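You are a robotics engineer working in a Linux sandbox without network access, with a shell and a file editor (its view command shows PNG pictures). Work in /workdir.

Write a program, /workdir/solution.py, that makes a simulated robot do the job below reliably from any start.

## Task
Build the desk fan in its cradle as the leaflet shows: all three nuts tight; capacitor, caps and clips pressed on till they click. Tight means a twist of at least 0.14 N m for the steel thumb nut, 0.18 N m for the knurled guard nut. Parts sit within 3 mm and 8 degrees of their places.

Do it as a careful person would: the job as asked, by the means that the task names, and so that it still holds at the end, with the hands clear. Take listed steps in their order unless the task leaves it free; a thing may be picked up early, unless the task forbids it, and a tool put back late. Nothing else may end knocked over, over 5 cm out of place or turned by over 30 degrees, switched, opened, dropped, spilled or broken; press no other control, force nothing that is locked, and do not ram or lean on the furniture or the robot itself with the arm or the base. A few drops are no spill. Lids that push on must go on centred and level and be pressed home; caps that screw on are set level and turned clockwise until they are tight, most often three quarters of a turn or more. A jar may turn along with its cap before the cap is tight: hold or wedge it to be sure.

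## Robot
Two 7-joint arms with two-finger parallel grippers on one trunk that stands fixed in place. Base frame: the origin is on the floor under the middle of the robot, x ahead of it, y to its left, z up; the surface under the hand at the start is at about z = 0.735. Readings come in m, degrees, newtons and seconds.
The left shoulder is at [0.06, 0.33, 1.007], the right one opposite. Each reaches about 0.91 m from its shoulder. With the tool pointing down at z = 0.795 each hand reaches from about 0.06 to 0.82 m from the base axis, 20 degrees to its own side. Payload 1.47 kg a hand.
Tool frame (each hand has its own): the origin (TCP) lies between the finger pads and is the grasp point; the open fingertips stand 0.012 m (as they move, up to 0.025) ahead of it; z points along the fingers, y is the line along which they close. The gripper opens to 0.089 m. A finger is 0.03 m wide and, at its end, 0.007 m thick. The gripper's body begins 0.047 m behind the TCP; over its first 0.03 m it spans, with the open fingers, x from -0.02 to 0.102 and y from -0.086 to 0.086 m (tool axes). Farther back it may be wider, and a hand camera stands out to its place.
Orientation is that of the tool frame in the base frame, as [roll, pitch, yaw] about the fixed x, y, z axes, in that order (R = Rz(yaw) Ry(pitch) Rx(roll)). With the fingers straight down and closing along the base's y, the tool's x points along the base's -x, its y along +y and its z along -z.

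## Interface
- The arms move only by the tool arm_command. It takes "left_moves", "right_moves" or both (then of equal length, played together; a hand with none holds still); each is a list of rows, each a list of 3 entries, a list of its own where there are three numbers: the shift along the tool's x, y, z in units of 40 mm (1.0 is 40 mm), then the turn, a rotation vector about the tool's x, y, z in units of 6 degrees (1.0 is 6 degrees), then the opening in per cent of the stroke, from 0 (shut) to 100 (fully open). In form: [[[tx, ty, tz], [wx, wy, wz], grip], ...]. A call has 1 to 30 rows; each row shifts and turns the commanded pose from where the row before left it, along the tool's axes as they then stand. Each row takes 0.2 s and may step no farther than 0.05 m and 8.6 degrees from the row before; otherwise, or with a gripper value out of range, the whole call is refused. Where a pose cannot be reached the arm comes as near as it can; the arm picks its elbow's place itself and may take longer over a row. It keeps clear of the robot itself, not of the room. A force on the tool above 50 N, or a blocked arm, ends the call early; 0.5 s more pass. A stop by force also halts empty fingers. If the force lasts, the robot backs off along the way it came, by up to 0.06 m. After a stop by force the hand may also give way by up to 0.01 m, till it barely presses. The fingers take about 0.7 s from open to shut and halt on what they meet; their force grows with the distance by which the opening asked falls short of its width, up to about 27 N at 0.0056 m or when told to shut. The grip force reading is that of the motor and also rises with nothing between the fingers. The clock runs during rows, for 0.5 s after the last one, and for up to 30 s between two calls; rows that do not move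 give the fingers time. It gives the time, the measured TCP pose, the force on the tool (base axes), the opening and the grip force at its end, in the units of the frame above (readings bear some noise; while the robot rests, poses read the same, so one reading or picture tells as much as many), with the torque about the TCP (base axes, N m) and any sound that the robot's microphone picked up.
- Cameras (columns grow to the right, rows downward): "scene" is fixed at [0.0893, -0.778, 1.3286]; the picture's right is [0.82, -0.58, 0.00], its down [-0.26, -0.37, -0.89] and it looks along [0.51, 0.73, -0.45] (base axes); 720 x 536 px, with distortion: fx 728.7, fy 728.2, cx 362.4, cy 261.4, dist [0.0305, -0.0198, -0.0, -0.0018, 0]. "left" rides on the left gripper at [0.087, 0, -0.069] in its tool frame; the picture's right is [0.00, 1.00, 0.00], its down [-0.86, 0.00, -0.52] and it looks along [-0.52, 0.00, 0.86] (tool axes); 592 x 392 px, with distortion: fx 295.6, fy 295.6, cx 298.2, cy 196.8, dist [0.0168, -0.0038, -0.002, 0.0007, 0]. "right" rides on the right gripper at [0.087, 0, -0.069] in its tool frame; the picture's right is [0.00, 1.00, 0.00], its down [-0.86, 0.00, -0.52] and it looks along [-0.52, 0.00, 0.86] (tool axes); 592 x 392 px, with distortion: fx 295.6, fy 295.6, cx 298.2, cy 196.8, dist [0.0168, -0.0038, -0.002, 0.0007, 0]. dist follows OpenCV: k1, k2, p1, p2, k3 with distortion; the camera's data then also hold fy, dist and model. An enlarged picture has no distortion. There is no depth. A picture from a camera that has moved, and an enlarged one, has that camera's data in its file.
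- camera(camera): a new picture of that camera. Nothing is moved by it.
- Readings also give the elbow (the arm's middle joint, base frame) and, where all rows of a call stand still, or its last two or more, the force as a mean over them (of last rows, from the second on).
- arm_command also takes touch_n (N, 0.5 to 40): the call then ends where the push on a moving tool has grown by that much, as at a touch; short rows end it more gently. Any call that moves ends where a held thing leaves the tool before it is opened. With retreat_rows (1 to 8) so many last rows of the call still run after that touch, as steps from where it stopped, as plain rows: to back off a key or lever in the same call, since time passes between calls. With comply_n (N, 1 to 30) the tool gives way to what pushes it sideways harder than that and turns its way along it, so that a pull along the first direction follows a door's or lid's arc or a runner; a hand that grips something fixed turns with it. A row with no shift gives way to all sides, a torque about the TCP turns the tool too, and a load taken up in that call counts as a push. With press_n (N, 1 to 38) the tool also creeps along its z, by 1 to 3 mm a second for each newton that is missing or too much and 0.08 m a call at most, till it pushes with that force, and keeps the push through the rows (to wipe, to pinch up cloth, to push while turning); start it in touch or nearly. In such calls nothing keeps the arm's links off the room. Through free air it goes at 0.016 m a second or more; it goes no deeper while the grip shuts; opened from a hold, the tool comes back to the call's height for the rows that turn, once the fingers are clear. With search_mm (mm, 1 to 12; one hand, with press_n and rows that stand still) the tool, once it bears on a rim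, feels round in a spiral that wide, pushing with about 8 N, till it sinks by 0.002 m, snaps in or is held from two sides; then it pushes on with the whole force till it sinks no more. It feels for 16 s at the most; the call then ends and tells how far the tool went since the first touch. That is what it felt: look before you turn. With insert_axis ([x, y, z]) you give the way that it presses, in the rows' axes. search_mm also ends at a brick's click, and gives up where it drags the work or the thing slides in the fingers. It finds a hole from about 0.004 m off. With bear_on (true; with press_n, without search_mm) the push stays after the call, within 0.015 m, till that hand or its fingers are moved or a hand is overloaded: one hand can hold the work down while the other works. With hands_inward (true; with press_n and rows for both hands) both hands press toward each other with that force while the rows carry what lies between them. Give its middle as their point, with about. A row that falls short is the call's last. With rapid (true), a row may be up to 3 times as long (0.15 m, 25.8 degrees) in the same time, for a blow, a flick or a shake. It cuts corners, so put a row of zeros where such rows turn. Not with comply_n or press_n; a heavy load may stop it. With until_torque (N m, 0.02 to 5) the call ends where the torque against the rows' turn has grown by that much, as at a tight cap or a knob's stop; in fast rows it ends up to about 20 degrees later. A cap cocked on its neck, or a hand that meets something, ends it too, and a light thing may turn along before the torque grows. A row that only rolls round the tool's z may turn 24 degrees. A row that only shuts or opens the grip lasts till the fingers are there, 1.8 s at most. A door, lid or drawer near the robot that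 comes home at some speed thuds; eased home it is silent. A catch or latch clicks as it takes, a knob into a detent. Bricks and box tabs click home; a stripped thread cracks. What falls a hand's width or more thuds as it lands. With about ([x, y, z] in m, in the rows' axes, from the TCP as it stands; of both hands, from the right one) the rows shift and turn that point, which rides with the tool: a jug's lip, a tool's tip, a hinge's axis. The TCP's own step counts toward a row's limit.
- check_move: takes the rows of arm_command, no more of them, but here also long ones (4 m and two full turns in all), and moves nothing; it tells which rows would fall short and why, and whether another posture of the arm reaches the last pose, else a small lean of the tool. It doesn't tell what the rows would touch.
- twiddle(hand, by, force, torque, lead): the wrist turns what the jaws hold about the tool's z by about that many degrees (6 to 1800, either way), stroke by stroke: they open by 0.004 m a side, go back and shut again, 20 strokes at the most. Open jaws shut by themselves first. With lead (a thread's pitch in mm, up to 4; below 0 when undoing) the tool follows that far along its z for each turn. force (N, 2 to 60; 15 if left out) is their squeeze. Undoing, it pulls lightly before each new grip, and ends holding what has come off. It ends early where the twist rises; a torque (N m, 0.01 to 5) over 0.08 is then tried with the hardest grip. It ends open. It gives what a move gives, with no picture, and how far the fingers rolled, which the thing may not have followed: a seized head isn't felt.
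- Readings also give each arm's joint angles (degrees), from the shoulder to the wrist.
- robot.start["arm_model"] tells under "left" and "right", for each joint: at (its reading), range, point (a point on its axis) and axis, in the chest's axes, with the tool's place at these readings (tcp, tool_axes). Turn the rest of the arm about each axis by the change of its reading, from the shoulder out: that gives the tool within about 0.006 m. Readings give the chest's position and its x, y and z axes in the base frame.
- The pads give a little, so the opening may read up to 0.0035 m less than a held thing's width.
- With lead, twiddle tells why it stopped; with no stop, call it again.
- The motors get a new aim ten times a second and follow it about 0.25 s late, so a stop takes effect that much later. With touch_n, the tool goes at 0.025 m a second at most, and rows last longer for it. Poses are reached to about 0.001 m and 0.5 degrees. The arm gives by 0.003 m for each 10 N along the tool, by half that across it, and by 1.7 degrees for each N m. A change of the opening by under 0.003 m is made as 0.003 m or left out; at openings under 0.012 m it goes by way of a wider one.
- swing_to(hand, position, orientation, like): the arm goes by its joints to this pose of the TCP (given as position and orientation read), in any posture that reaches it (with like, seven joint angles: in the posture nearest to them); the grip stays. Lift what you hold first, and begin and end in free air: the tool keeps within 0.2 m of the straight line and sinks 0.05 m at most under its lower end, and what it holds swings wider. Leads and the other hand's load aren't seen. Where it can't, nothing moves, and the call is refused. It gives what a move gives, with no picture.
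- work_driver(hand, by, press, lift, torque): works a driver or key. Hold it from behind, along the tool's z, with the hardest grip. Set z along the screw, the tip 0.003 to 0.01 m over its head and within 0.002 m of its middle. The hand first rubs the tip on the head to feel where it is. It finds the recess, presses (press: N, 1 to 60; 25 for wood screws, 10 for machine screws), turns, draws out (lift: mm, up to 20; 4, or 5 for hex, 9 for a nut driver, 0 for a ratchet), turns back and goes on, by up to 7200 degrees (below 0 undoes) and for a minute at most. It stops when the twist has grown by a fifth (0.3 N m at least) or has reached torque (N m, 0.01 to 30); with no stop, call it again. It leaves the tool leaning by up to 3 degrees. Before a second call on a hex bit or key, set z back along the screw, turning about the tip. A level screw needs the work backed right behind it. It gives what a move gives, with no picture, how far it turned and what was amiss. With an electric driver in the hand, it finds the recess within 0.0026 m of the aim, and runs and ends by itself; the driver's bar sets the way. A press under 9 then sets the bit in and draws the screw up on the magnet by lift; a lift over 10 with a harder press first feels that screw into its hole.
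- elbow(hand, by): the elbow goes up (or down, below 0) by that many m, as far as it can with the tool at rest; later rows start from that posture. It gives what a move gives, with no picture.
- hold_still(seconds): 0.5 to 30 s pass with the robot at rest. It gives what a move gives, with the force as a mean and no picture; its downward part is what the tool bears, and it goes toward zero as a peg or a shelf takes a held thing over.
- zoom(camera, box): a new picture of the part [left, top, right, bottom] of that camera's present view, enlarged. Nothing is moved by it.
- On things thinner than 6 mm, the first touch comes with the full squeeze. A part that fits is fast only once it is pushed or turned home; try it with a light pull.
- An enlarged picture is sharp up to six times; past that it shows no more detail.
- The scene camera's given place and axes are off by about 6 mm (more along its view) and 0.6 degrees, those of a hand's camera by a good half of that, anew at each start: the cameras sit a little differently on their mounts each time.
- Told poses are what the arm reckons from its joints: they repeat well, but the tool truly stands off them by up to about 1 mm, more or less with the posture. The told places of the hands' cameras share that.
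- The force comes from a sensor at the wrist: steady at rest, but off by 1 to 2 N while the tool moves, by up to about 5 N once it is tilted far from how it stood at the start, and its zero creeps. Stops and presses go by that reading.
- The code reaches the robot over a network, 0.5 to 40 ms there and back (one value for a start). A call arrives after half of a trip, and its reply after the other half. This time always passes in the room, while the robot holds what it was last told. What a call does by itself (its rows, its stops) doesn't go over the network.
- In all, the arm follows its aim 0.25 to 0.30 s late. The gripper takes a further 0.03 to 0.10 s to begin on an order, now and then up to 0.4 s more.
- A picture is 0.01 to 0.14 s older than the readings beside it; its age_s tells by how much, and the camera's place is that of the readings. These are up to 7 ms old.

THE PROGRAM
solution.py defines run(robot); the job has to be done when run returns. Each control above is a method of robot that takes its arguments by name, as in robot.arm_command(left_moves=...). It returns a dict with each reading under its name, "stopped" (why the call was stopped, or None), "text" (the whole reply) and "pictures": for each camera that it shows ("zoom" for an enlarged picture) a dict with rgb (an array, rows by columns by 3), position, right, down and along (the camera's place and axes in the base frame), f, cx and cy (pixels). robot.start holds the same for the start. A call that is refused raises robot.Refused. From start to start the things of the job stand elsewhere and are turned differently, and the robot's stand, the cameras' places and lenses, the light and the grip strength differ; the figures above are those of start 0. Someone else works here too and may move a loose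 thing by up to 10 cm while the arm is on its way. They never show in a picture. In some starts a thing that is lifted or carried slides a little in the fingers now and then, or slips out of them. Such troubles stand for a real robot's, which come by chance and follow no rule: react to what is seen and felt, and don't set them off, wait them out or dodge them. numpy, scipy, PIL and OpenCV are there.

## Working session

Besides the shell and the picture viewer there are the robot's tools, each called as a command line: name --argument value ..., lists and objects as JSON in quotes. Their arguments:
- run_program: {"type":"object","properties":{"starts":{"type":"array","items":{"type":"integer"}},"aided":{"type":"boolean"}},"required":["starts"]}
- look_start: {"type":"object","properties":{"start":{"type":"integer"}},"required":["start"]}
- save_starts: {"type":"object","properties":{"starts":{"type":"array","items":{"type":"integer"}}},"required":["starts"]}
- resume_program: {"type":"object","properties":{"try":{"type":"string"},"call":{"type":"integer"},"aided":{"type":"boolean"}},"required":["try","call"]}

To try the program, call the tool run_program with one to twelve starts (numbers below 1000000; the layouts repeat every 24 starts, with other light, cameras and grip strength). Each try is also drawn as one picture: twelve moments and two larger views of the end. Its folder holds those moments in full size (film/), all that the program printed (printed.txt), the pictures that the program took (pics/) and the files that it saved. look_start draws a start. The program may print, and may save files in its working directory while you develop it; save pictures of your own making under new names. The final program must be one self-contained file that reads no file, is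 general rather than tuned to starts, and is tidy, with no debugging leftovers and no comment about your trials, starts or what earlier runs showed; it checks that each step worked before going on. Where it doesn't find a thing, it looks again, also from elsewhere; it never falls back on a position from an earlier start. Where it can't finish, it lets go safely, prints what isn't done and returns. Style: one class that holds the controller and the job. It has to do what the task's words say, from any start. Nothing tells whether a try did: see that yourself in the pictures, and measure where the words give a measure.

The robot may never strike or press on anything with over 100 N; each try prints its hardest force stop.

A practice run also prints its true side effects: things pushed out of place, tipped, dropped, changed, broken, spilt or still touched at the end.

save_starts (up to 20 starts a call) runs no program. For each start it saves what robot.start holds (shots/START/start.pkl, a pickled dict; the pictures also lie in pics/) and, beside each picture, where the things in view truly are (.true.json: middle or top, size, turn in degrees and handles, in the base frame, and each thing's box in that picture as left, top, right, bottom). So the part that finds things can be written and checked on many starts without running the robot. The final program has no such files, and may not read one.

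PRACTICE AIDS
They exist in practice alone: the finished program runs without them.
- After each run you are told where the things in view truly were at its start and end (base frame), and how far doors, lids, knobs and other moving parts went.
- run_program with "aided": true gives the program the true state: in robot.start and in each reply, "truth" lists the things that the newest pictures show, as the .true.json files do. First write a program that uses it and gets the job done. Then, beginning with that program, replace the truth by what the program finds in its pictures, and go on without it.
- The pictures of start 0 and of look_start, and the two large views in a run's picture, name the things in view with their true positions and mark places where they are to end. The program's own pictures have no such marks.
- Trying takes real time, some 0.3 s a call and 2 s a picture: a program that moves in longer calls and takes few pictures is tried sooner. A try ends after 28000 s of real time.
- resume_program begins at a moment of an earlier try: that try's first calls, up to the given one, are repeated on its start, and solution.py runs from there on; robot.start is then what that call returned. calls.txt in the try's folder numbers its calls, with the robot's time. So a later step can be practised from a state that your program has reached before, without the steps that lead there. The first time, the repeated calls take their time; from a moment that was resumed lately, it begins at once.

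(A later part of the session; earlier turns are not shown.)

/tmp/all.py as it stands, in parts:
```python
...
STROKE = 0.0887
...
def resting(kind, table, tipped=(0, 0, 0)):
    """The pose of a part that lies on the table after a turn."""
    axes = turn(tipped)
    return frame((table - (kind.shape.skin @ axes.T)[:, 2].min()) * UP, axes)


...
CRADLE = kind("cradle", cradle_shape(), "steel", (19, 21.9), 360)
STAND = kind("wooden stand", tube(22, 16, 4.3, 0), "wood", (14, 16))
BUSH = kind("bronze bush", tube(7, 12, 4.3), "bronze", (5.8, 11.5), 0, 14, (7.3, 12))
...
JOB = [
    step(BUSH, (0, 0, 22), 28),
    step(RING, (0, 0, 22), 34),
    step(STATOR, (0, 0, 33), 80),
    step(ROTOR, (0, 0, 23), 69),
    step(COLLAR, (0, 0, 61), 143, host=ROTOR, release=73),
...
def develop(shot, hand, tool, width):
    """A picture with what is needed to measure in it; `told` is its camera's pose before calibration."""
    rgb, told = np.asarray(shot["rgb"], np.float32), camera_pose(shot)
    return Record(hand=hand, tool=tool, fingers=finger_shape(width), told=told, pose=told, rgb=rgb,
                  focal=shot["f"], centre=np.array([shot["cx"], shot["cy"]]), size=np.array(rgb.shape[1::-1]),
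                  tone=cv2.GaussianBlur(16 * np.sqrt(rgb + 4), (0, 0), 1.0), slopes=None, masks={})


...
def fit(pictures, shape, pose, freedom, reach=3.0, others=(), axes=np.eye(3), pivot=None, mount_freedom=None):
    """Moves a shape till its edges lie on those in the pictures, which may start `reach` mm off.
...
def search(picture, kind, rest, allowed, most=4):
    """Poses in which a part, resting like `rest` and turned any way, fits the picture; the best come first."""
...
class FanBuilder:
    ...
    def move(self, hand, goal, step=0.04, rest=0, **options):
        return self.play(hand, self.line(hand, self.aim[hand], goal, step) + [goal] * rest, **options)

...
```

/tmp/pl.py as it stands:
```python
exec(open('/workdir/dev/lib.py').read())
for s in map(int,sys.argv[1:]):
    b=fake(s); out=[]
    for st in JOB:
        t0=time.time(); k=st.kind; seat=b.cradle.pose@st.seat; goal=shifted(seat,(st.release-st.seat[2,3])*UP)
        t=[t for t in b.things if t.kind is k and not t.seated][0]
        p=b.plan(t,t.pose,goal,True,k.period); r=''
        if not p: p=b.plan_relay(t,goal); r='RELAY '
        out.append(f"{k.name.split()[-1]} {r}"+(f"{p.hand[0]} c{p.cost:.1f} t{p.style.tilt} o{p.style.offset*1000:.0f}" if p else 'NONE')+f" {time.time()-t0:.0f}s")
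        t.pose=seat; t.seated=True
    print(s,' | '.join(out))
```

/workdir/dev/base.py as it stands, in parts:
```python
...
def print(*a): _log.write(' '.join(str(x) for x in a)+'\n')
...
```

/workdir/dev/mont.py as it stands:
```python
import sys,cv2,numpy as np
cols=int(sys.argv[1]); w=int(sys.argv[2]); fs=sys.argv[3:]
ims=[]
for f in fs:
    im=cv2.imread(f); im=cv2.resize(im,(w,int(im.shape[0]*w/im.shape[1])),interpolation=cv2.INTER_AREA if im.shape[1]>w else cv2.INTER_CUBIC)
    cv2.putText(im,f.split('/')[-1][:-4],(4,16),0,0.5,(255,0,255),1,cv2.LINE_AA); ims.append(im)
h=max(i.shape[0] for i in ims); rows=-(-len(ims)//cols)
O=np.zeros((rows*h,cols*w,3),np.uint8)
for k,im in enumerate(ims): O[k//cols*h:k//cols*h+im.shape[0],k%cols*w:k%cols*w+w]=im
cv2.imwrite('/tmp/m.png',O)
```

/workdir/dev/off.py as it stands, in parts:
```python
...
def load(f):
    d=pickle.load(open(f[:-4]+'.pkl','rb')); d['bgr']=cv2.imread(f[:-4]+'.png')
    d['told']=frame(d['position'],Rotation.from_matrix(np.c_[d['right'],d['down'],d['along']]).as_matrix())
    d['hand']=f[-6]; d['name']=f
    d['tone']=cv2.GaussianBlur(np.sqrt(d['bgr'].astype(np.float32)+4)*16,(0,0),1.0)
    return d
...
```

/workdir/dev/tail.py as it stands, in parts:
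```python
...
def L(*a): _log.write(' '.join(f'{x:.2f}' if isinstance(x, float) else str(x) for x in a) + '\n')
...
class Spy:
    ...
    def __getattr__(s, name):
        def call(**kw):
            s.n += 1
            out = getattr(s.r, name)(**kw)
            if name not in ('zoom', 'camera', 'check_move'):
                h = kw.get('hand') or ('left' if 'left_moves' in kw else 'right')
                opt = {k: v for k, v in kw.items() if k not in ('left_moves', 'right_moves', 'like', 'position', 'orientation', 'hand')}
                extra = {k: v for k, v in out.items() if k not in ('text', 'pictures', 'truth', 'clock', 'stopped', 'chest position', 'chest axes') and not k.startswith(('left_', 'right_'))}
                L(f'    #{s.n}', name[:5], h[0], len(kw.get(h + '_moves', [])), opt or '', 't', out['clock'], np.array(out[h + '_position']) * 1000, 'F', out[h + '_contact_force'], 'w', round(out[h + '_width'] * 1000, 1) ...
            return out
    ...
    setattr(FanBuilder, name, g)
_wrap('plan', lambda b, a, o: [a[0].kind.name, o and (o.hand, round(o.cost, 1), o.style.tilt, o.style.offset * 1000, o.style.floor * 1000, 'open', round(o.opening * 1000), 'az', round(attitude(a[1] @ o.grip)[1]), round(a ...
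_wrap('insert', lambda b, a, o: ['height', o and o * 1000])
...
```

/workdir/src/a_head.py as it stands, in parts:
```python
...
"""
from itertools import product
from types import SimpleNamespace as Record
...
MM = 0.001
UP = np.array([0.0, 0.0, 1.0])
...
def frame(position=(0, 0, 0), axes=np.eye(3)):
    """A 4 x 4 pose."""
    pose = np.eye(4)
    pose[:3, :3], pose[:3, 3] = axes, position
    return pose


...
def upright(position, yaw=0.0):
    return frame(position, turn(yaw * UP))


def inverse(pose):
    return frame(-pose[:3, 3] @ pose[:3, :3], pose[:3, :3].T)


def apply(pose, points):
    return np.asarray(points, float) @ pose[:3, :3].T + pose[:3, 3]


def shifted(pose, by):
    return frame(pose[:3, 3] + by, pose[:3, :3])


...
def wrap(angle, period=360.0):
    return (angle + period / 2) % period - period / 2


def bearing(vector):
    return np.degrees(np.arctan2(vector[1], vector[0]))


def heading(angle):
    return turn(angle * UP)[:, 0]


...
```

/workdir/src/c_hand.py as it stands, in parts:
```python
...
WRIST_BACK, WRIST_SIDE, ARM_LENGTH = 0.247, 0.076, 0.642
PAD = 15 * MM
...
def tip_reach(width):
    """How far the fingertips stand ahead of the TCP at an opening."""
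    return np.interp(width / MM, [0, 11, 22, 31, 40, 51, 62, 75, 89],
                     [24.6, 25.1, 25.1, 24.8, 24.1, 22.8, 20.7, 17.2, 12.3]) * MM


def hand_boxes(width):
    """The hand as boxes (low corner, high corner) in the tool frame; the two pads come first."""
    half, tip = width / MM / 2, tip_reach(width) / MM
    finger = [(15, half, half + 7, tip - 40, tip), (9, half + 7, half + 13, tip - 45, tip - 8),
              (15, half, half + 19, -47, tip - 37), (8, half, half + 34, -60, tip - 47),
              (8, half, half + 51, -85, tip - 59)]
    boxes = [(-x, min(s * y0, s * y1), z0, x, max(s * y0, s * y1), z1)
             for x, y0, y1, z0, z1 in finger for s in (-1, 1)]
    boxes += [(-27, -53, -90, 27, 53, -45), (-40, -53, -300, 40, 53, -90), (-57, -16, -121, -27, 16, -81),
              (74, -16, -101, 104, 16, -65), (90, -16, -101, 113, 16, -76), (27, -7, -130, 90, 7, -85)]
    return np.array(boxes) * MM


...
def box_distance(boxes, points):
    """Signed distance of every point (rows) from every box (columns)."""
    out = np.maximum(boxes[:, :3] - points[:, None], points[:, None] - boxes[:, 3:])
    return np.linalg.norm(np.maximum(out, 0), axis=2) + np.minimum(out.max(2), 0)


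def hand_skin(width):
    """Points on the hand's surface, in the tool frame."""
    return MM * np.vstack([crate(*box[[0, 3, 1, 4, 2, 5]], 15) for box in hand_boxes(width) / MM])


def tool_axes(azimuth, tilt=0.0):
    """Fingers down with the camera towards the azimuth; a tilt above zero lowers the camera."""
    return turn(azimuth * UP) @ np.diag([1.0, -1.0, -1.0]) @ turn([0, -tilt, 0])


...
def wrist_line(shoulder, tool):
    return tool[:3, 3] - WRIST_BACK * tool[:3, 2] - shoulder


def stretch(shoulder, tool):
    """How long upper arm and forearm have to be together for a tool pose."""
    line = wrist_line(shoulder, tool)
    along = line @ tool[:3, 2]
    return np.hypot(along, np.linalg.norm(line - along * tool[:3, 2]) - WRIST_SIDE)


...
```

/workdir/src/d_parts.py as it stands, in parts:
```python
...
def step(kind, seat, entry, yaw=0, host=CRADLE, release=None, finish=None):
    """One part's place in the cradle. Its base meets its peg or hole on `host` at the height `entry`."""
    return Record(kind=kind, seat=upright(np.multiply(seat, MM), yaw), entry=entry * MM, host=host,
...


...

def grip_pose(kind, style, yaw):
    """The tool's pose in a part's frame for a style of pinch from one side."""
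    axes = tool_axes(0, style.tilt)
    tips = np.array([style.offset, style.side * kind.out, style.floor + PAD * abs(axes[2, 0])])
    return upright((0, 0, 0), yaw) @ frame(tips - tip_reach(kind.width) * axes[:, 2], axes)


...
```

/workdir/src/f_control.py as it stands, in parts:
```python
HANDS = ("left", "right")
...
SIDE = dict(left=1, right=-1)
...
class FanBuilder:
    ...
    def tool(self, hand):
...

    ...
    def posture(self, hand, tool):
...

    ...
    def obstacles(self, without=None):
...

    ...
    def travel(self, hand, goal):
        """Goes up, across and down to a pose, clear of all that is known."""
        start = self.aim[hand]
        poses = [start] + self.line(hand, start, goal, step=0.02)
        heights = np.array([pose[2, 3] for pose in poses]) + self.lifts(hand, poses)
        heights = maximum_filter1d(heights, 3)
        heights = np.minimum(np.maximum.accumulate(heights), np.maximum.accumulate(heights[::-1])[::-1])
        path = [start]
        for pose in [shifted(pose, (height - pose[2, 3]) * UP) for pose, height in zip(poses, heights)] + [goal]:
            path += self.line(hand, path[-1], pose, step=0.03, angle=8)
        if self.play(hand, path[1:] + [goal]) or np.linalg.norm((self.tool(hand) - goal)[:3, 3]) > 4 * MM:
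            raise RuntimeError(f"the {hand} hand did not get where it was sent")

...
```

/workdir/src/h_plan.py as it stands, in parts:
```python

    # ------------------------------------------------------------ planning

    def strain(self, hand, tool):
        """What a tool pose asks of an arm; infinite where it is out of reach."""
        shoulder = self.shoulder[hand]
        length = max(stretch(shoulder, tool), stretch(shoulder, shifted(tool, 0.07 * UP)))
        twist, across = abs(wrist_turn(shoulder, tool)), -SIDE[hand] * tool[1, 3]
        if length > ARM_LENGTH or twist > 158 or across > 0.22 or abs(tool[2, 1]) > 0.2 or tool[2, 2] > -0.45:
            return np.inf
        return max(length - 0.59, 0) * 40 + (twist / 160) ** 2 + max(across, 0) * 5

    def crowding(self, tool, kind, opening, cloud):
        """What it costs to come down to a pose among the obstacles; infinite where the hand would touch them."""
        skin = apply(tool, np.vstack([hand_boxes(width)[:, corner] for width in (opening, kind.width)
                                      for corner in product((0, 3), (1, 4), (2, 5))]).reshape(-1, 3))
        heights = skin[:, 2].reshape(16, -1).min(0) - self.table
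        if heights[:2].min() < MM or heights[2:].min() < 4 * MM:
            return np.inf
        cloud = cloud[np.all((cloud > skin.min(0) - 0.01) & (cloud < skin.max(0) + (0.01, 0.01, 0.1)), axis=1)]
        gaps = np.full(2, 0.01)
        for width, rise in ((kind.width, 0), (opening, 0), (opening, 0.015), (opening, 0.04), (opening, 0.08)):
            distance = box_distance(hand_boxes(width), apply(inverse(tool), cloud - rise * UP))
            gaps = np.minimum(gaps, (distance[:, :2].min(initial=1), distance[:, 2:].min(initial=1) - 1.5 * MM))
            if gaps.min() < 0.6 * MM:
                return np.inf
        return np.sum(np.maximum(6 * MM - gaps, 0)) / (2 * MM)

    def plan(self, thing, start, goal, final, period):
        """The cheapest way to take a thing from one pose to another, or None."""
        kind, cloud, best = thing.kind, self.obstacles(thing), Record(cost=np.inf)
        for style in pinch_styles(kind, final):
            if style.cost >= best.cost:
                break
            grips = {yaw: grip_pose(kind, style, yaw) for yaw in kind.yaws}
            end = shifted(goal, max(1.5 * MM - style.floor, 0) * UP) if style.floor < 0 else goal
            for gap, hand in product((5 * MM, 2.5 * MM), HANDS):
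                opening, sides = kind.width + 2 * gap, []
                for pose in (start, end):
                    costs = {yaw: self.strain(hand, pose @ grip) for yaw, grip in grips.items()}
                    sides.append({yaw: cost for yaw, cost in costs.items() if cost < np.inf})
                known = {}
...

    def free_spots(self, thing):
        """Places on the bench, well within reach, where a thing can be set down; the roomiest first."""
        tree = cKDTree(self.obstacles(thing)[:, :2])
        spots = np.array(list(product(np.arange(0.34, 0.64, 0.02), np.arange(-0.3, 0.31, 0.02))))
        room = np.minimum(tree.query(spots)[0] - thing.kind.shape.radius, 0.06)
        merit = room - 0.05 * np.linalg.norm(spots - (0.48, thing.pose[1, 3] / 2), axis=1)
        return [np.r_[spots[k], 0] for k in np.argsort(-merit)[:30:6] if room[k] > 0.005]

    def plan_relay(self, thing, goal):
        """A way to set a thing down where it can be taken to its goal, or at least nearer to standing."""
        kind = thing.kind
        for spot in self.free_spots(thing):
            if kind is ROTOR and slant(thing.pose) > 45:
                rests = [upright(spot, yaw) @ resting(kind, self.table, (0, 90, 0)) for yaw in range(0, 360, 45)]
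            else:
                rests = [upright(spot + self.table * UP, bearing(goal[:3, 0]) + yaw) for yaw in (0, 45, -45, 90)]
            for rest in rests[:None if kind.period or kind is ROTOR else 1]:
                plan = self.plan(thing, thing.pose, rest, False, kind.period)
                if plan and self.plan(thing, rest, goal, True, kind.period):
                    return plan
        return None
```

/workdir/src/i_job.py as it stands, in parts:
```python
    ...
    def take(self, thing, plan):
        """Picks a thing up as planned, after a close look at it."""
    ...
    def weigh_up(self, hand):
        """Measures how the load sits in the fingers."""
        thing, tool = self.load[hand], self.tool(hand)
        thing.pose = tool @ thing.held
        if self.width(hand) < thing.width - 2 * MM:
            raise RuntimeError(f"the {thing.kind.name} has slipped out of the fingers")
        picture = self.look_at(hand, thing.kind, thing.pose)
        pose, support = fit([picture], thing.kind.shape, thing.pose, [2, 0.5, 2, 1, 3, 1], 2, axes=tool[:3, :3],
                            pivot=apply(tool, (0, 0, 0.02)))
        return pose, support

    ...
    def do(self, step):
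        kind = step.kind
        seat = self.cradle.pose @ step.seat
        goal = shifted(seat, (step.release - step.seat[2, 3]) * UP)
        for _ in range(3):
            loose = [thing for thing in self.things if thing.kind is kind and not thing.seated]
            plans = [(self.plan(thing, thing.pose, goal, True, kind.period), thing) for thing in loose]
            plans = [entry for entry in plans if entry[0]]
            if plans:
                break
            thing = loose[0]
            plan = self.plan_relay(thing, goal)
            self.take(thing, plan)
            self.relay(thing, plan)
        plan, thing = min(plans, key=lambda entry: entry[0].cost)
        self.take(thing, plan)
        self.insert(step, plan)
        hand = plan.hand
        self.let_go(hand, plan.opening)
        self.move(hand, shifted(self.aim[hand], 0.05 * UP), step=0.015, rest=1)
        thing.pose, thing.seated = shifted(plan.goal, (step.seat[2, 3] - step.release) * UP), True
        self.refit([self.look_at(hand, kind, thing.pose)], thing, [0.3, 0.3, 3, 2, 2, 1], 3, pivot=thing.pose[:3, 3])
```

```bash
cd /workdir && pkill -f pl.py; python3 - <<'E'
s=open('src/c_hand.py').read()
s=s.replace('''    """Signed distance of every point (rows) from every box (columns)."""
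    out = np.maximum(boxes[:, :3] - points[:, None], points[:, None] - boxes[:, 3:])
    return np.linalg.norm(np.maximum(out, 0), axis=2) + np.minimum(out.max(2), 0)
''','''    """How far the nearest of the points is from each box; zero where one lies inside it."""
    square = sum((line - np.clip(line, boxes[:, axis, None], boxes[:, axis + 3, None])) ** 2
                 for axis, line in enumerate(np.ascontiguousarray(points.T)))
    return np.sqrt(square.min(1, initial=1))
''')
s=s.replace('''    return tool[:3, 3] - WRIST_BACK * tool[:3, 2] - shoulder''','''    return tool[..., :3, 3] - WRIST_BACK * tool[..., :3, 2] - shoulder''')
s=s.replace('''    along = line @ tool[:3, 2]
    return np.hypot(along, np.linalg.norm(line - along * tool[:3, 2]) - WRIST_SIDE)''','''    along = np.sum(line * tool[..., :3, 2], axis=-1)
    return np.hypot(along, np.sqrt(np.sum(line ** 2, axis=-1) - along ** 2) - WRIST_SIDE)''')
s=s.replace('def hand_boxes(','@cache\ndef hand_boxes(').replace('def hand_skin(','@cache\ndef hand_skin(')
open('src/c_hand.py','w').write(s)
s=open('src/a_head.py').read().replace('from itertools','from functools import cache\nfrom itertools').replace("np.arctan2(vector[1], vector[0])","np.arctan2(vector[..., 1], vector[..., 0])")
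s=s.replace('''    return frame(pose[:3, 3] + by, pose[:3, :3])''','''    pose = pose.copy()
    pose[..., :3, 3] += by
    return pose''')
open('src/a_head.py','w').write(s)
s=open('src/d_parts.py').read()
i=s.index('def grip_pose')
s=s[:i]+'''def fouls(kind, grip, opening):
    """Whether the hand would meet the part elsewhere than with its pads."""
    skin = apply(inverse(grip), kind.shape.skin)
    return (box_distance(hand_boxes(min(opening, kind.width + 2.5 * MM)), skin).min() == 0
            or box_distance(hand_boxes(opening), skin).min() < 0.3 * MM
            or box_distance(hand_boxes(kind.width)[10:], skin).min() < 3 * MM)


def pinches(kind, final):
    """Ways to pinch a part, the soundest first; only some of them do for its final place.

    Each has the tool's poses in the part's frame, one for each side that it may come from.
    """
    ways, spins = [], np.array([upright((0, 0, 0), yaw) for yaw in kind.yaws])
    floors = [kind.band[0]] + ([] if final or kind.band[0] > 0.011 else [1.5 * MM, -4 * MM, -9 * MM])
    for tilt, offset, floor, out in product(range(-96, 97, 12), (0, -4, 4, -8, 8, -12, 12), floors, {kind.out, -kind.out}):
        if final and (abs(tilt) > kind.tilt or offset and not kind.tilt):
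            continue
        axes, tip = tool_axes(0, tilt), tip_reach(kind.width)
        grip = frame((offset * MM, out, floor + PAD * abs(axes[2, 0])) - tip * axes[:, 2], axes)
        line = apply(inverse(grip), np.outer(np.arange(max(floor, 0), kind.band[1], 0.5 * MM), UP))
        contact = np.sum((np.abs(line[:, 0]) < PAD - 3.5 * MM) & (line[:, 2] < tip)) / 2
        if contact >= 3:
            cost = abs(tilt) / 12 + abs(offset) / 6 + 8 / contact + max(-floor / MM, 0) + (floor != floors[0])
            ways.append(Record(cost=cost, tilt=tilt, offset=offset, floor=floor, grips=spins @ grip))
    return sorted(ways, key=lambda way: way.cost)


'''
open('src/d_parts.py','w').write(s)
s=open('src/h_plan.py').read()
i=s.index('    def free_spots')
s='''
    # ------------------------------------------------------------ planning

    def strain(self, hand, tools, rise):
        """What each tool pose, and the one `rise` above it, asks of an arm; infinite where out of reach."""
        shoulder = self.shoulder[hand]
        length = np.maximum(stretch(shoulder, tools), stretch(shoulder, shifted(tools, rise * UP)))
        twist = np.abs(wrap(bearing(tools[:, :3, 1]) + 90 - bearing(wrist_line(shoulder, tools))))
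        across = np.maximum(-SIDE[hand] * tools[:, 1, 3], 0)
        fine = ((length < ARM_LENGTH) & (twist < 158) & (across < 0.22)
                & (np.abs(tools[:, 2, 1]) < 0.2) & (tools[:, 2, 2] < -0.45))
        return np.where(fine, np.maximum(length - 0.6, 0) * 30 + (twist / 160) ** 2 + 5 * across, np.inf)

    def crowding(self, tool, kind, opening, cloud):
        """What it costs to come down to a pose among the obstacles; infinite where the hand would touch them."""
        boxes = np.vstack([hand_boxes(kind.width)[:2], hand_boxes(opening)])
        middles, halves = apply(tool, boxes[:, :3] + boxes[:, 3:]) / 2 + tool[:3, 3] / 2, (boxes[:, 3:] - boxes[:, :3]) / 2
        low, high = (middles + sign * halves @ np.abs(tool[:3, :3].T) for sign in (-1, 1))
        if low[:4, 2].min() < self.table + MM or low[4:, 2].min() < self.table + 4 * MM:
            return np.inf
        cloud = cloud[np.all((cloud > low.min(0) - 0.007) & (cloud < high.max(0) + 0.007), axis=1)]
        gaps = np.full(len(boxes), 0.01)
        for rise in (0, 0.015, 0.04, 0.08):
            cloud = cloud[cloud[:, 2] > low[:, 2].min() + rise - 0.007]
            gaps = np.minimum(gaps, box_distance(boxes, apply(inverse(tool), cloud - rise * UP)))
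            if gaps[:4].min() < 0.6 * MM or gaps[4:].min() < 2 * MM:
                return np.inf
        return (max(5 * MM - gaps[:4].min(), 0) + max(7 * MM - gaps[4:].min(), 0)) / (2 * MM)

    def plan(self, thing, start, goal, rise=None):
        """The cheapest way to take a thing from one pose to another, or None.

        With `rise` the goal is its final place, which it has to enter from that much higher.
        """
        kind, cloud, best = thing.kind, self.obstacles(thing), Record(cost=np.inf)
        clouds = [cloud[np.linalg.norm(cloud - pose[:3, 3], axis=1) < 0.3] for pose in (start, goal)]
        matching = np.subtract.outer(kind.yaws, kind.yaws) % (kind.period or 1) == 0
        limit = np.inf
        for way in pinches(kind, rise is not None):
            if way.cost > min(best.cost, limit):
                break
            end = shifted(goal, max(-way.floor + 1.5 * MM, 0) * (way.floor < 0) * UP)
            tools = start @ way.grips, end @ way.grips
            strains = {hand: (self.strain(hand, tools[0], 0.05), self.strain(hand, tools[1], rise or 0.03)) for hand in HANDS}
            for gap in (5 * MM, 2.5 * MM):
                opening = kind.width + 2 * gap

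                @cache
                def crowd(side, index):
                    cost = self.crowding(tools[side][index], kind, opening, clouds[side])
                    return np.inf if cost == np.inf or not side and fouls(kind, way.grips[index], opening) else cost

                for hand, (taking, placing) in strains.items():
                    costs = np.add.outer(taking, placing) + way.cost + (gap < 4 * MM) + 0.3 * (hand != self.working)
                    for cost, a, b in sorted((costs[a, b], a, b) for a, b in np.argwhere(matching & (costs < best.cost))):
                        cost += crowd(0, a) if cost < best.cost else 0
                        cost += crowd(1, b) if cost < best.cost else 0
                        if cost < best.cost and all(self.posture(hand, tool) is not None for tool in (tools[0][a], tools[1][b])):
                            best = Record(cost=cost, hand=hand, way=way, grip=way.grips[a], opening=opening,
                                          goal=tools[1][b] @ inverse(way.grips[a]))
                            limit = min(limit, way.cost + 2.5)
        return best if best.cost < np.inf else None

'''+s[i:]
s=s.replace("def plan_relay(self, thing, goal):","def plan_relay(self, thing, goal, rise):").replace("self.plan(thing, thing.pose, rest, False, kind.period)","self.plan(thing, thing.pose, rest)").replace("self.plan(thing, rest, goal, True, kind.period)","self.plan(thing, rest, goal, rise)")
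open('src/h_plan.py','w').write(s)
s=open('src/i_job.py').read()
s=s.replace("thing.pose, goal, True, kind.period)","thing.pose, goal, rise)").replace("plan_relay(thing, goal)","plan_relay(thing, goal, rise)").replace("        for _ in range(3):\n            loose","        rise = step.entry - step.release + 0.008\n        for _ in range(3):\n            loose")
open('src/i_job.py','w').write(s)
s=open('src/f_control.py').read()
s=s.replace('''            path += self.line(hand, path[-1], pose, step=0.03, angle=8)''','''            inward = -heading(bearing(wrist_line(self.shoulder[hand], pose)))
            pose = shifted(pose, max(stretch(self.shoulder[hand], pose) - ARM_LENGTH - 2 * MM, 0) * inward)
            path += self.line(hand, path[-1], pose, step=0.03, angle=8)''')
open('src/f_control.py','w').write(s)
s=open('dev/tail.py').read().replace("o.style.tilt, o.style.offset * 1000, o.style.floor","o.way.tilt, o.way.offset, o.way.floor"); open('dev/tail.py','w').write(s)
s=open('/tmp/pl.py').read().replace("goal,True,k.period)","goal,rise)").replace("plan_relay(t,goal)","plan_relay(t,goal,rise)").replace("t=[t for","rise=st.entry-st.release+.008; t=[t for").replace("p.style.tilt","p.way.tilt").replace("p.style.offset*1000","p.way.offset").replace("print(s,","print(s,b.cradle.pose[:2,3],"); open('/tmp/pl.py','w').write(s)
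E
export OMP_NUM_THREADS=1; (timeout 200 python3 -u /tmp/pl.py 4 7 > /tmp/o5 2>&1 & timeout 200 python3 -u /tmp/pl.py 8 16 > /tmp/o16 2>&1; wait); cat /tmp/o5 /tmp/o16
```

```text
4 [0.59 0.04] bush l c4.3 t0 o0 0s | ring l c3.3 t0 o0 0s | stator r c1.1 t0 o0 0s | rotor r c1.8 t-12 o0 0s | collar r c3.7 t0 o0 0s | sleeve l c3.3 t0 o-4 1s | sleeve r c2.5 t0 o0 0s | bell r c1.3 t0 o0 0s | nut l c1.6 t0 o0 0s | nut r c1.8 t0 o0 0s | capacitor RELAY r c13.3 t-60 o-4 0s | guard l c1.5 t0 o0 0s | nut RELAY l c3.8 t12 o0 1s | propeller l c1.9 t0 o0 0s | cap l c5.5 t24 o0 4s | guard r c1.6 t0 o0 0s | clip RELAY NONE 151s | clip l c3.9 t0 o8 1s | cap RELAY r c11.5 t-60 o4 30s
8 [0.69 0.04] bush r c7.1 t-12 o8 0s | ring l c8.9 t-12 o0 0s | stator l c2.2 t0 o0 0s | rotor r c4.5 t-36 o0 0s | collar l c4.0 t-12 o0 0s | sleeve r c7.2 t-24 o4 0s | sleeve l c10.7 t12 o-12 3s | bell r c3.6 t-12 o0 0s | nut RELAY r c1.5 t0 o0 0s | nut RELAY NONE 0s | capacitor RELAY l c7.7 t-48 o-4 0s | guard l c1.5 t0 o0 0s | nut RELAY l c5.5 t24 o-4 4s | propeller l c3.1 t0 o0 0s | cap l c3.0 t-12 o0 0s | guard r c6.5 t-24 o4 0s | clip l c3.6 t0 o-8 1s | clip r c4.4 t-12 o-4 1s | cap l c4.7 t-12 o0 0s
16 [0.65 0.09] bush l c3.8 t0 o0 0s | ring l c3.4 t0 o0 0s | stator r c2.4 t-12 o0 0s | rotor r c2.2 t-12 o0 0s | collar l c3.5 t0 o0 1s | sleeve l c4.8 t0 o-8 1s | sleeve l c2.5 t0 o0 0s | bell l c1.3 t0 o0 0s | nut l c1.7 t0 o0 0s | nut l c2.0 t0 o0 0s | capacitor RELAY l c10.5 t-60 o-4 1s | guard l c1.5 t0 o0 0s | nut RELAY NONE 30s | propeller l c1.9 t0 o0 0s | cap l c2.1 t0 o0 0s | guard r c4.5 t-12 o0 0s | clip l c6.1 t0 o-8 1s | clip r c3.7 t0 o-8 1s | cap RELAY NONE 82s
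```

```bash
cd /workdir && pkill -f pl.py; cat > /tmp/cr.py <<'E'
exec(open('/workdir/dev/lib.py').read())
for s in map(int,sys.argv[1:]):
    st=pickle.load(open(f'/workdir/shots/{s}/start.pkl','rb')); p=develop(st['pictures']['scene'],'s',frame([0,0,5]),STROKE)
    best=[]
    for T in search(p,STAND,resting(STAND,.735),lambda q:0.65<q[0]<0.92 and -0.3<q[1]<0.05):
        T,sup=fit([p],STAND.shape,T,[5,5,0,0,0,0],3); best.append((sup,T[:2,3]-[.165,-.135]))
    best.sort(key=lambda e:-e[0]); c=best[0][1] if best else np.zeros(2)
    T=upright([*c,.735],90)
    T,sup=max((fit([p],CRADLE.shape,shifted(T,[a,b,0]),[9,9,0,0,0,1],4) for a in(-.008,0,.008) for b in (-.008,0,.008)),key=lambda e:e[1]); c=T[:2,3]
    d=lambda y: min(np.hypot(c[0]-.06,c[1]+y-k*.33) for k in (1,-1))
    print(s,f'{sup:.2f}',(c*1000).round(),f'{d(0):.3f} {max(d(.048),d(-.048)):.3f}',end=' | ')
E
OMP_NUM_THREADS=1 timeout 300 python3 /tmp/cr.py $(seq 0 23); python3 -c "
import pickle,numpy as np
m=pickle.load(open('/workdir/shots/0/start.pkl','rb'))['arm_model']['left']; print(m['range']); p=np.array(m['point']); print(np.round(np.diff(p,axis=0),3).tolist(), m['at'])"
```

```text
0 0.43 [636.  26.] 0.652 0.653 | 1 0.07 [-12.   4.] 0.334 0.295 | 2 0.40 [635.  39.] 0.644 0.658 | 3 0.42 [640.  85.] 0.630 0.650 | 4 0.43 [586.  38.] 0.601 0.615 | 5 0.38 [597. -60.] 0.601 0.624 | 6 0.44 [643.  44.] 0.650 0.668 | 7 0.47 [ 654. -100.] 0.637 0.656 | 8 0.42 [685.  38.] 0.690 0.703 | 9 0.40 [606.  30.] 0.623 0.629 | 10 0.44 [637.  -7.] 0.661 0.646 | 11 0.41 [594. -12.] 0.621 0.609 | 12 0.42 [ 641. -118.] 0.619 0.637 | 13 0.35 [580. -65.] 0.583 0.607 | 14 0.40 [585.  -4.] 0.618 0.598 | 15 0.10 [725. 191.] 0.680 0.691 | 16 0.38 [635.  94.] 0.622 0.641 | 17 0.42 [585.  43.] 0.598 0.617 | 18 0.34 [600. -13.] 0.627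 0.615 | 19 0.39 [587. -62.] 0.592 0.615 | 20 0.19 [664.  53.] 0.665 0.686 | 21 0.11 [514.  73.] 0.522 0.547 | 22 0.41 [584.  52.] 0.593 0.617 | 23 0.04 [-5. 12.] 0.325 0.301 | [[-175.0, 175.0], [-116.0, 118.0], [-175.0, 175.0], [-3.0, 181.0], [-175.0, 175.0], [-95.0, 178.0], [-175.0, 175.0]]
[[0.0, 0.0, 0.0], [-0.037, 0.126, 0.262], [0.048, -0.015, 0.014], [0.318, -0.148, -0.021], [0.0, 0.0, 0.0], [0.066, -0.038, -0.097]] [73.47, -26.61, -52.98, 123.27, -21.57, 74.63, -150.22]
```

run_program --starts '[4]'

```text
start 4: the program ran to its end; ended at 173 s after 78 calls; force stops 0; side effects: none; picture: runs/009_start4/film.png
truly, at the start (base frame, m): bronze bush middle [0.707, 0.074, 0.741], turned 17.0 degrees; oil wick ring middle [0.577, 0.195, 0.739], turned 40.0 degrees; motor stator middle [0.525, -0.122, 0.753], turned 0.0 degrees; motor rotor middle [0.72, -0.032, 0.795], turned -87.0 degrees; thrust collar middle [0.507, -0.22, 0.74], turned 24.0 degrees; spacer sleeve middle [0.627, 0.132, 0.741], turned 86.0 degrees; spacer sleeve middle [0.557, -0.247, 0.741], turned -157.0 degrees; motor end bell middle [0.361, -0.085, 0.754], turned -114.0 degrees; rear fan guard middle [0.708, 0.304, 0.757], turned -91.0 degrees; fan propeller middle [0.31, 0.182, 0.744], turned 51.0 degrees; front fan guard middle [0.7, -0.229, 0.754], turned 0.0 degrees; steel thumb nut middle [0.486, 0.005, 0.741], turned -118.0 degrees; steel thumb nut middle [0.701, -0.083, 0.741], turned 33.0 degrees; motor capacitor middle [0.493, 0.212, 0.743], turned -87.0 degrees; knurled guard nut middle [0.463, 0.065, 0.74], turned 132.0 degrees; spinner cap middle [0.524, 0.138, 0.742], turned 33.0 degrees
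truly, at the end (base frame, m): bronze bush middle [0.608, 0.11, 0.757], turned 123.0 degrees; oil wick ring middle [0.577, 0.195, 0.739], turned 40.0 degrees; motor stator middle [0.525, -0.122, 0.753], turned 0.0 degrees; motor rotor middle [0.72, -0.032, 0.795], turned -87.0 degrees; thrust collar middle [0.507, -0.22, 0.74], turned 24.0 degrees; spacer sleeve middle [0.627, 0.132, 0.741], turned 86.0 degrees; spacer sleeve middle [0.557, -0.247, 0.741], turned -157.0 degrees; motor end bell middle [0.361, -0.085, 0.754], turned -114.0 degrees; rear fan guard middle [0.708, 0.304, 0.757], turned -91.0 degrees; fan propeller middle [0.31, 0.182, 0.744], turned 51.0 degrees; front fan guard middle [0.7, -0.229, 0.754], turned 0.0 degrees; steel thumb nut middle [0.486, 0.005, 0.741], turned -118.0 degrees; steel thumb nut middle [0.701, -0.083, 0.741], turned 33.0 degrees; motor capacitor middle [0.493, 0.212, 0.743], turned -87.0 degrees; knurled guard nut middle [0.463, 0.065, 0.74], turned 132.0 degrees; spinner cap middle [0.524, 0.138, 0.742], turned 33.0 degrees
solution.py", line 1140, in insert
    self.travel(hand, at(step.entry + 0.012))
    ~~~~~~~~~~~^^^^^^^^^^^^^^^^^^^^^^^^^^^^^^
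  File "solution.py", line 831, in travel
    raise RuntimeError(f"the {hand} hand did not get where it was sent")
RuntimeError: the left hand did not get where it was sent
```

```bash
cd /workdir/runs/009_start4; grep -v '^ *File\|^    [a-z~^]' log.txt | cut -c1-420 | tail -42; head -5 calls.txt; python3 ../../dev/mont.py 4 450 f0*.jpg
```

```text
  fit1 calibrate cradle sup 0.56 col 1.00 d [3.8 1.9 0.5] [0.  0.  0.1] at [ 1.9 -3.8  0.5] slant 0.00
  fit2 calibrate cradle sup 0.56 col 1.00 d [ 0. -0.  0.] [ 0.  0. -0.] at [ 1.9 -3.8  0.5] slant 0.00
  calibrate 38s left [589.9  42.2 733.9] 90.03 [-1.4 -0.7 -2.6] [0.36, -0.05, 0.03]
    #47 arm_c l 27  t 85.70 [ 329.8  399.5 1060.4] F [-0.2, -0.1, 0.1] w 88.80 0.10  {"left joints allow a turn about the tool's z of": [250.0, -280.0]}
    #48 swing l 0  t 87.40 [ 330.4  400.1 1060. ] F [-0.1, 0.3, -0.2] w 88.80 0.10  
    #49 arm_c r 30  t 93.90 [584.3  37.5 919.1] F [0.1, 0.4, 0.0] w 88.80 0.10  {"right joints allow a turn about the tool's z of": [30.0, -330.0]}
    #51 arm_c r 15  t 97.50 [628.9  -2.9 905.6] F [0.3, 0.2, -0.4] w 88.80 0.10  {"right joints allow a turn about the tool's z of": [100.0, -270.0]}
    #53 arm_c r 2  t 98.50 [628.5  -2.7 945.7] F [0.0, 0.1, -0.7] w 88.80 0.10  {"right joints allow a turn about the tool's z of": [100.0, -270.0]}
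    #54 swing r 0  t 100.20 [629.7  -3.5 946.2] F [-0.1, -0.1, -0.7] w 88.80 0.00  
    #55 arm_c r 15  t 103.70 [547.5  43.1 914.5] F [-0.7, 0.2, 1.2] w 88.80 0.10  {"right joints allow a turn about the tool's z of": [160.0, -260.0]}
    #57 arm_c r 21  t 108.50 [576.3   3.3 914.1] F [-0.6, -0.3, -0.4] w 88.80 0.00  {"right joints allow a turn about the tool's z of": [250.0, -160.0]}
    #59 arm_c r 2  t 109.50 [575.7   2.3 954.4] F [-0.7, -0.3, -0.8] w 88.80 0.10  {"right joints allow a turn about the tool's z of": [250.0, -160.0]}
    #60 swing r 0  t 110.90 [576.1   2.7 954.7] F [-0.5, -0.4, -0.4] w 88.80 0.00  
    #61 arm_c r 15  t 114.40 [559.1  96.3 906.3] F [0.2, 0.1, -0.1] w 88.80 0.10  {"right joints allow a turn about the tool's z of": [260.0, -110.0]}
    #63 arm_c r 15  t 118.00 [582.9  40.4 919.1] F [0.3, 0.2, -0.9] w 88.80 0.10  {"right joints allow a turn about the tool's z of": [330.0, -40.0]}
  fit3 calibrate cradle sup 0.58 col 0.98 d [2.2 3.9 2. ] [0.  0.  0.2] at [ 3.9 -2.2  2. ] slant 0.00
  fit4 calibrate cradle sup 0.58 col 0.98 d [ 0. -0.  0.] [ 0.  0. -0.] at [ 3.9 -2.2  2. ] slant 0.00
  calibrate 29s right [588.2  44.2 735.4] 90.19 [-3.  -3.1  2.8] [0.2, 0.33, 0.29]
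  take_stock 37s rear guard 0.56 [707. 304.] 0; front guard 0.63 [ 699. -228.] 0; propeller 0.60 [302. 174.] 0; stator 0.57 [ 524. -122.] 0; end bell 0.56 [360. -85.] 0; wooden stand 0.66 [754. -91.] 0; badge cap 0.55 [620. -46.] 0; guard nut 0.55 [461.  66.] 0; oil wick ring 0.64 [576. 196.] 0; spinner cap 0.48 [523. 138.] 0; thrust collar 0.59 [ 507. -220.] 0; guard clip 0.54 [656.  74.] 0; guard clip 0.46 [705. 14
== checkpoint 0 call 64
STEP 0 bronze bush
  plan 6s bronze bush ('left', np.float64(5.6), 0, 0.0, np.float64(7.3), 'open', 24, 'az', -15, -30)
    #65 arm_c r 30  t 154.50 [ 328.7 -398.7 1061.1] F [0.6, 0.7, -0.4] w 88.80 0.10  {"right joints allow a turn about the tool's z of": [280.0, -250.0]}
    #66 arm_c r 1  t 155.20 [ 328.5 -398.8 1060.7] F [0.2, 0.4, -0.2] w 88.80 0.20  {"right joints allow a turn about the tool's z of": [280.0, -250.0]}
    #67 swing r 0  t 156.20 [ 328.6 -398.9 1060.6] F [0.3, 0.3, -0.4] w 88.80 0.10  
    #68 arm_c l 30  t 163.10 [705.8  73.5 827. ] F [0.3, 0.2, -0.6] w 44.00 0.10  {"left joints allow a turn about the tool's z of": [200.0, -180.0]}
    #69 arm_c l 1  t 163.80 [705.8  73.4 827.5] F [0.2, 0.1, -0.1] w 44.00 0.10  {"left joints allow a turn about the tool's z of": [200.0, -180.0]}
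  fit5 refit bronze bush sup 0.63 col 1.00 d [-0.5 -0.5 -0.1] [ 0. -0.  0.] at [  31.3 -115.9   -0.1] slant 0.00
    #71 arm_c l 1  t 164.80 [705.8  73.4 827.6] F [0.1, 0.1, -0.1] w 24.40 0.10  {"left joints allow a turn about the tool's z of": [200.0, -180.0]}
    #72 arm_c l 4  t 166.20 [706.2  73.9 781.9] F [0.3, 0.1, -0.2] w 24.00 0.00  {"left joints allow a turn about the tool's z of": [200.0, -180.0]}
    #73 arm_c l 5 {'touch_n': 6} t 167.70 [705.4  73.5 767.3] F [0.2, 0.1, -0.1] w 24.00 0.00  {"left joints allow a turn about the tool's z of": [200.0, -180.0]}
  fit6 refit bronze bush sup 0.63 col 1.00 d [ 0.  -0.   0.3] [-0. -0.  0.] at [  31.3 -116.     0.2] slant 0.00
    #75 arm_c l 1  t 168.90 [705.4  73.5 767.3] F [0.2, 0.1, 0.0] w 14.00 28.20  {"left joints allow a turn about the tool's z of": [200.0, -180.0]}
    #76 arm_c l 4  t 170.30 [705.8  73.8 787.6] F [0.2, 0.1, -0.4] w 14.00 28.20  {"left joints allow a turn about the tool's z of": [200.0, -180.0]}
  fit7 weigh_up bronze bush sup 0.55 col 1.00 d [-0.3  0.8 -0.1] [-0.1  0.3  0. ] at [  30.6 -115.8   20.6] slant 0.29
    #78 arm_c l 10  t 172.80 [588.8  42.  809.2] F [0.2, 0.2, -0.3] w 0.00 21.60 stopped in row 10 (left hand): the held thing left the tool; the commanded pose is now the measured one {"left joints allow a turn about the tool's z of": [200.0, -200.0], 'stopped in row 10 (left hand)': 'the held thing left the tool; the commanded pose is now the measured one'}
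Traceback (most recent call last):
RuntimeError: the left hand did not get where it was sent

1 3.4 s swing_to
2 6.6 s swing_to
3 8.2 s swing_to
4 8.2 s zoom
5 8.2 s zoom
```

View /tmp/m.png

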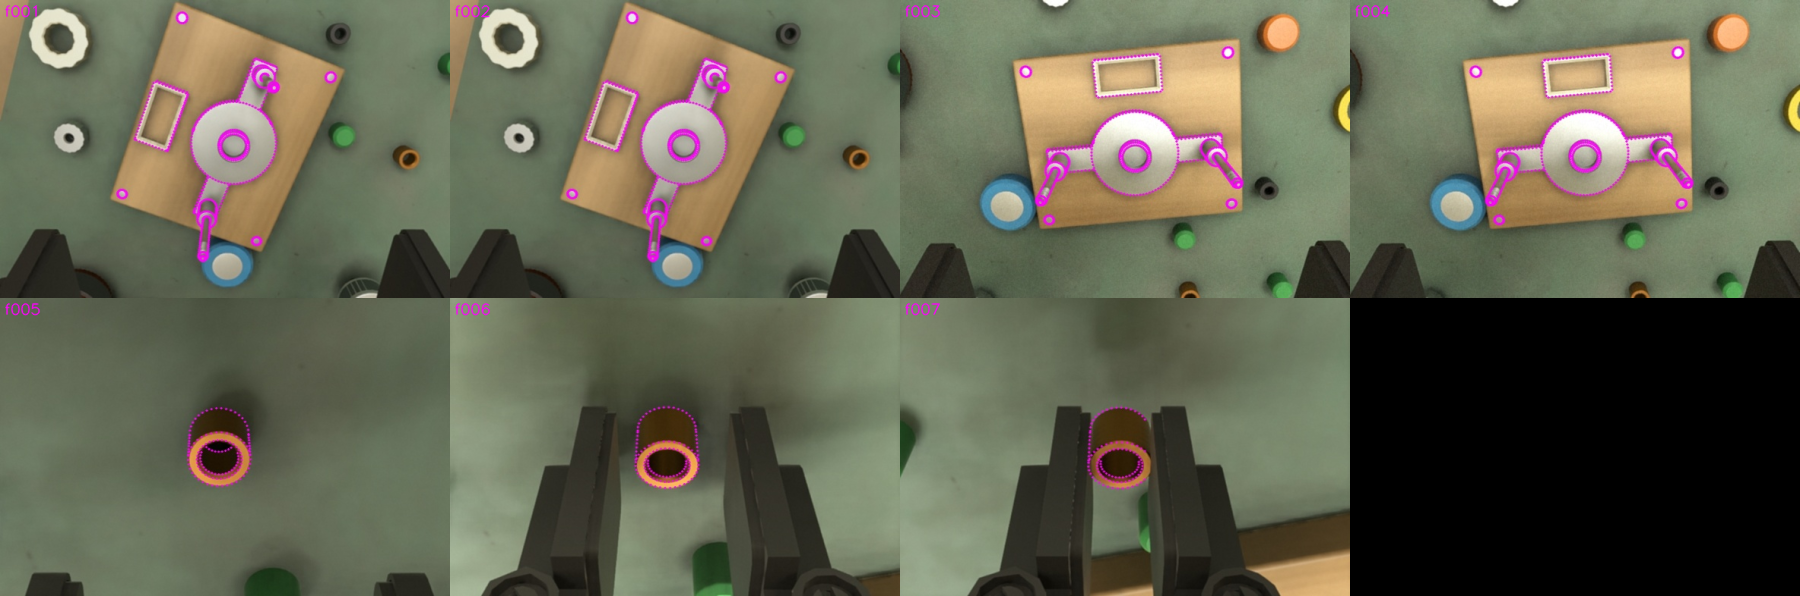

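```bash
cd /workdir/runs/009_start4; ls . film | tr '\n' ' '; tail -3 calls.txt; python3 ../../dev/mont.py 2 800 $(ls film/* | tail -2)
```

```text
.: calls.txt ck_0.pkl f001.jpg f002.jpg f003.jpg f004.jpg f005.jpg f006.jpg f007.jpg film film.png log.txt pics printed.txt solution.py  film: 00_0s.png 01_12s.png 02_18s.png 03_52s.png 04_65s.png 05_71s.png 06_86s.png 07_94s.png 08_108s.png 09_155s.png 10_163s.png 11_173s.png 76 170.3 s arm_command
77 170.3 s zoom
78 172.8 s arm_command
```

View /tmp/m.png

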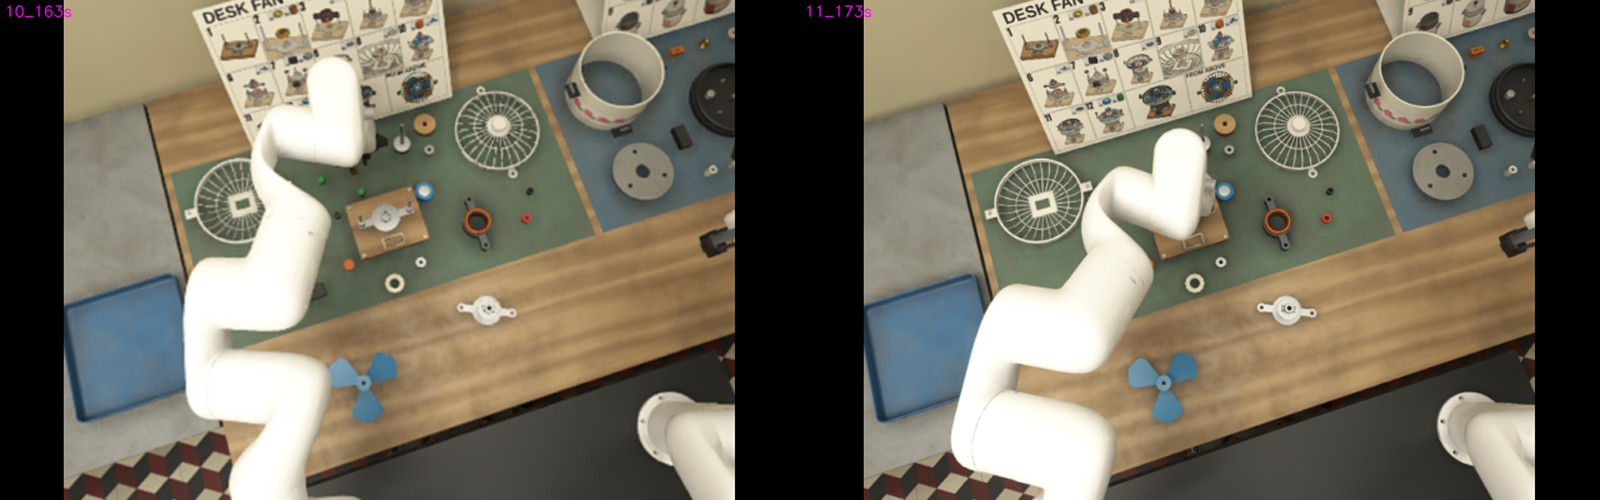

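```bash
cd /workdir; python3 - <<'E'
s=open('dev/tail.py').read()
s=s.replace("and not k.startswith(('left_', 'right_'))","and not k.startswith(('left', 'right', 'stopped'))")
open('dev/tail.py','w').write(s)
s=open('src/i_job.py').read().replace("[2, 0.5, 2, 1, 3, 1]","[2, 1, 2, 1, 3, 1]"); open('src/i_job.py','w').write(s)
E
cat > dev/x.py <<'E'
t=[t for t in b.things if t.kind is BUSH][0]; st=JOB[0]
plan=b.plan(t,t.pose,b.cradle.pose@st.seat,0.014); b.take(t,plan); h=plan.hand
try:
    for i in range(2): b.reading=b.robot.hold_still(seconds=2); b.weigh_up(h)
    b.move(h,shifted(b.aim[h],0.04*UP),step=0.02); b.weigh_up(h)
    for i in range(4): b.move(h,shifted(b.aim[h],[-0.028,-0.008,0]),step=0.03); b.weigh_up(h)
    for i in range(3): b.move(h,shifted(b.aim[h],[0,0,0.04*(-1)**i]),step=0.045); b.weigh_up(h)
finally:
    b.reading=b.robot.hold_still(seconds=2); L(b.reading['text'])
E
dev/mk 0 009_start4 0 /workdir/dev/x.py
```

```text
['== checkpoint 0 call 64']
```

resume_program --try "009_start4" --call 64

```text
start 4: the program ran to its end; ended at 154 s after 28 calls; force stops 0; side effects: none; picture: runs/010_start4/film.png
truly, at the start (base frame, m): bronze bush middle [0.707, 0.074, 0.741], turned 17.0 degrees; oil wick ring middle [0.577, 0.195, 0.739], turned 40.0 degrees; motor stator middle [0.525, -0.122, 0.753], turned 0.0 degrees; motor rotor middle [0.72, -0.032, 0.795], turned -87.0 degrees; thrust collar middle [0.507, -0.22, 0.74], turned 24.0 degrees; spacer sleeve middle [0.627, 0.132, 0.741], turned 86.0 degrees; spacer sleeve middle [0.557, -0.247, 0.741], turned -157.0 degrees; motor end bell middle [0.361, -0.085, 0.754], turned -114.0 degrees; rear fan guard middle [0.708, 0.304, 0.757], turned -91.0 degrees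; fan propeller middle [0.31, 0.182, 0.744], turned 51.0 degrees; front fan guard middle [0.7, -0.229, 0.754], turned 0.0 degrees; steel thumb nut middle [0.486, 0.005, 0.741], turned -118.0 degrees; steel thumb nut middle [0.701, -0.083, 0.741], turned 33.0 degrees; motor capacitor middle [0.493, 0.212, 0.743], turned -87.0 degrees; knurled guard nut middle [0.463, 0.065, 0.74], turned 132.0 degrees; spinner cap middle [0.524, 0.138, 0.742], turned 33.0 degrees
truly, at the end (base frame, m): bronze bush middle [0.59, 0.043, 0.767], turned 8.0 degrees; oil wick ring middle [0.577, 0.195, 0.739], turned 40.0 degrees; motor stator middle [0.525, -0.122, 0.753], turned 0.0 degrees; motor rotor middle [0.72, -0.032, 0.795], turned -87.0 degrees; thrust collar middle [0.507, -0.22, 0.74], turned 24.0 degrees; spacer sleeve middle [0.627, 0.132, 0.741], turned 86.0 degrees; spacer sleeve middle [0.557, -0.247, 0.741], turned -157.0 degrees; motor end bell middle [0.361, -0.085, 0.754], turned -114.0 degrees; rear fan guard middle [0.708, 0.304, 0.757], turned -91.0 degrees; fan propeller middle [0.31, 0.182, 0.744], turned 51.0 degrees; front fan guard middle [0.7, -0.229, 0.754], turned 0.0 degrees; steel thumb nut middle [0.486, 0.005, 0.741], turned -118.0 degrees; steel thumb nut middle [0.701, -0.083, 0.741], turned 33.0 degrees; motor capacitor middle [0.493, 0.212, 0.743], turned -87.0 degrees; knurled guard nut middle [0.463, 0.065, 0.74], turned 132.0 degrees; spinner cap middle [0.524, 0.138, 0.742], turned 33.0 degrees
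                     ~~~~^^^^^^^^^^^^^^^^^^^^^^^^^^^^^^^^^^^^^^^^^^^^^^^^^
  File "<string>", line 6, in <module>
  File "solution.py", line 1106, in weigh_up
    raise RuntimeError(f"the {thing.kind.name} has slipped out of the fingers")
RuntimeError: the bronze bush has slipped out of the fingers
```

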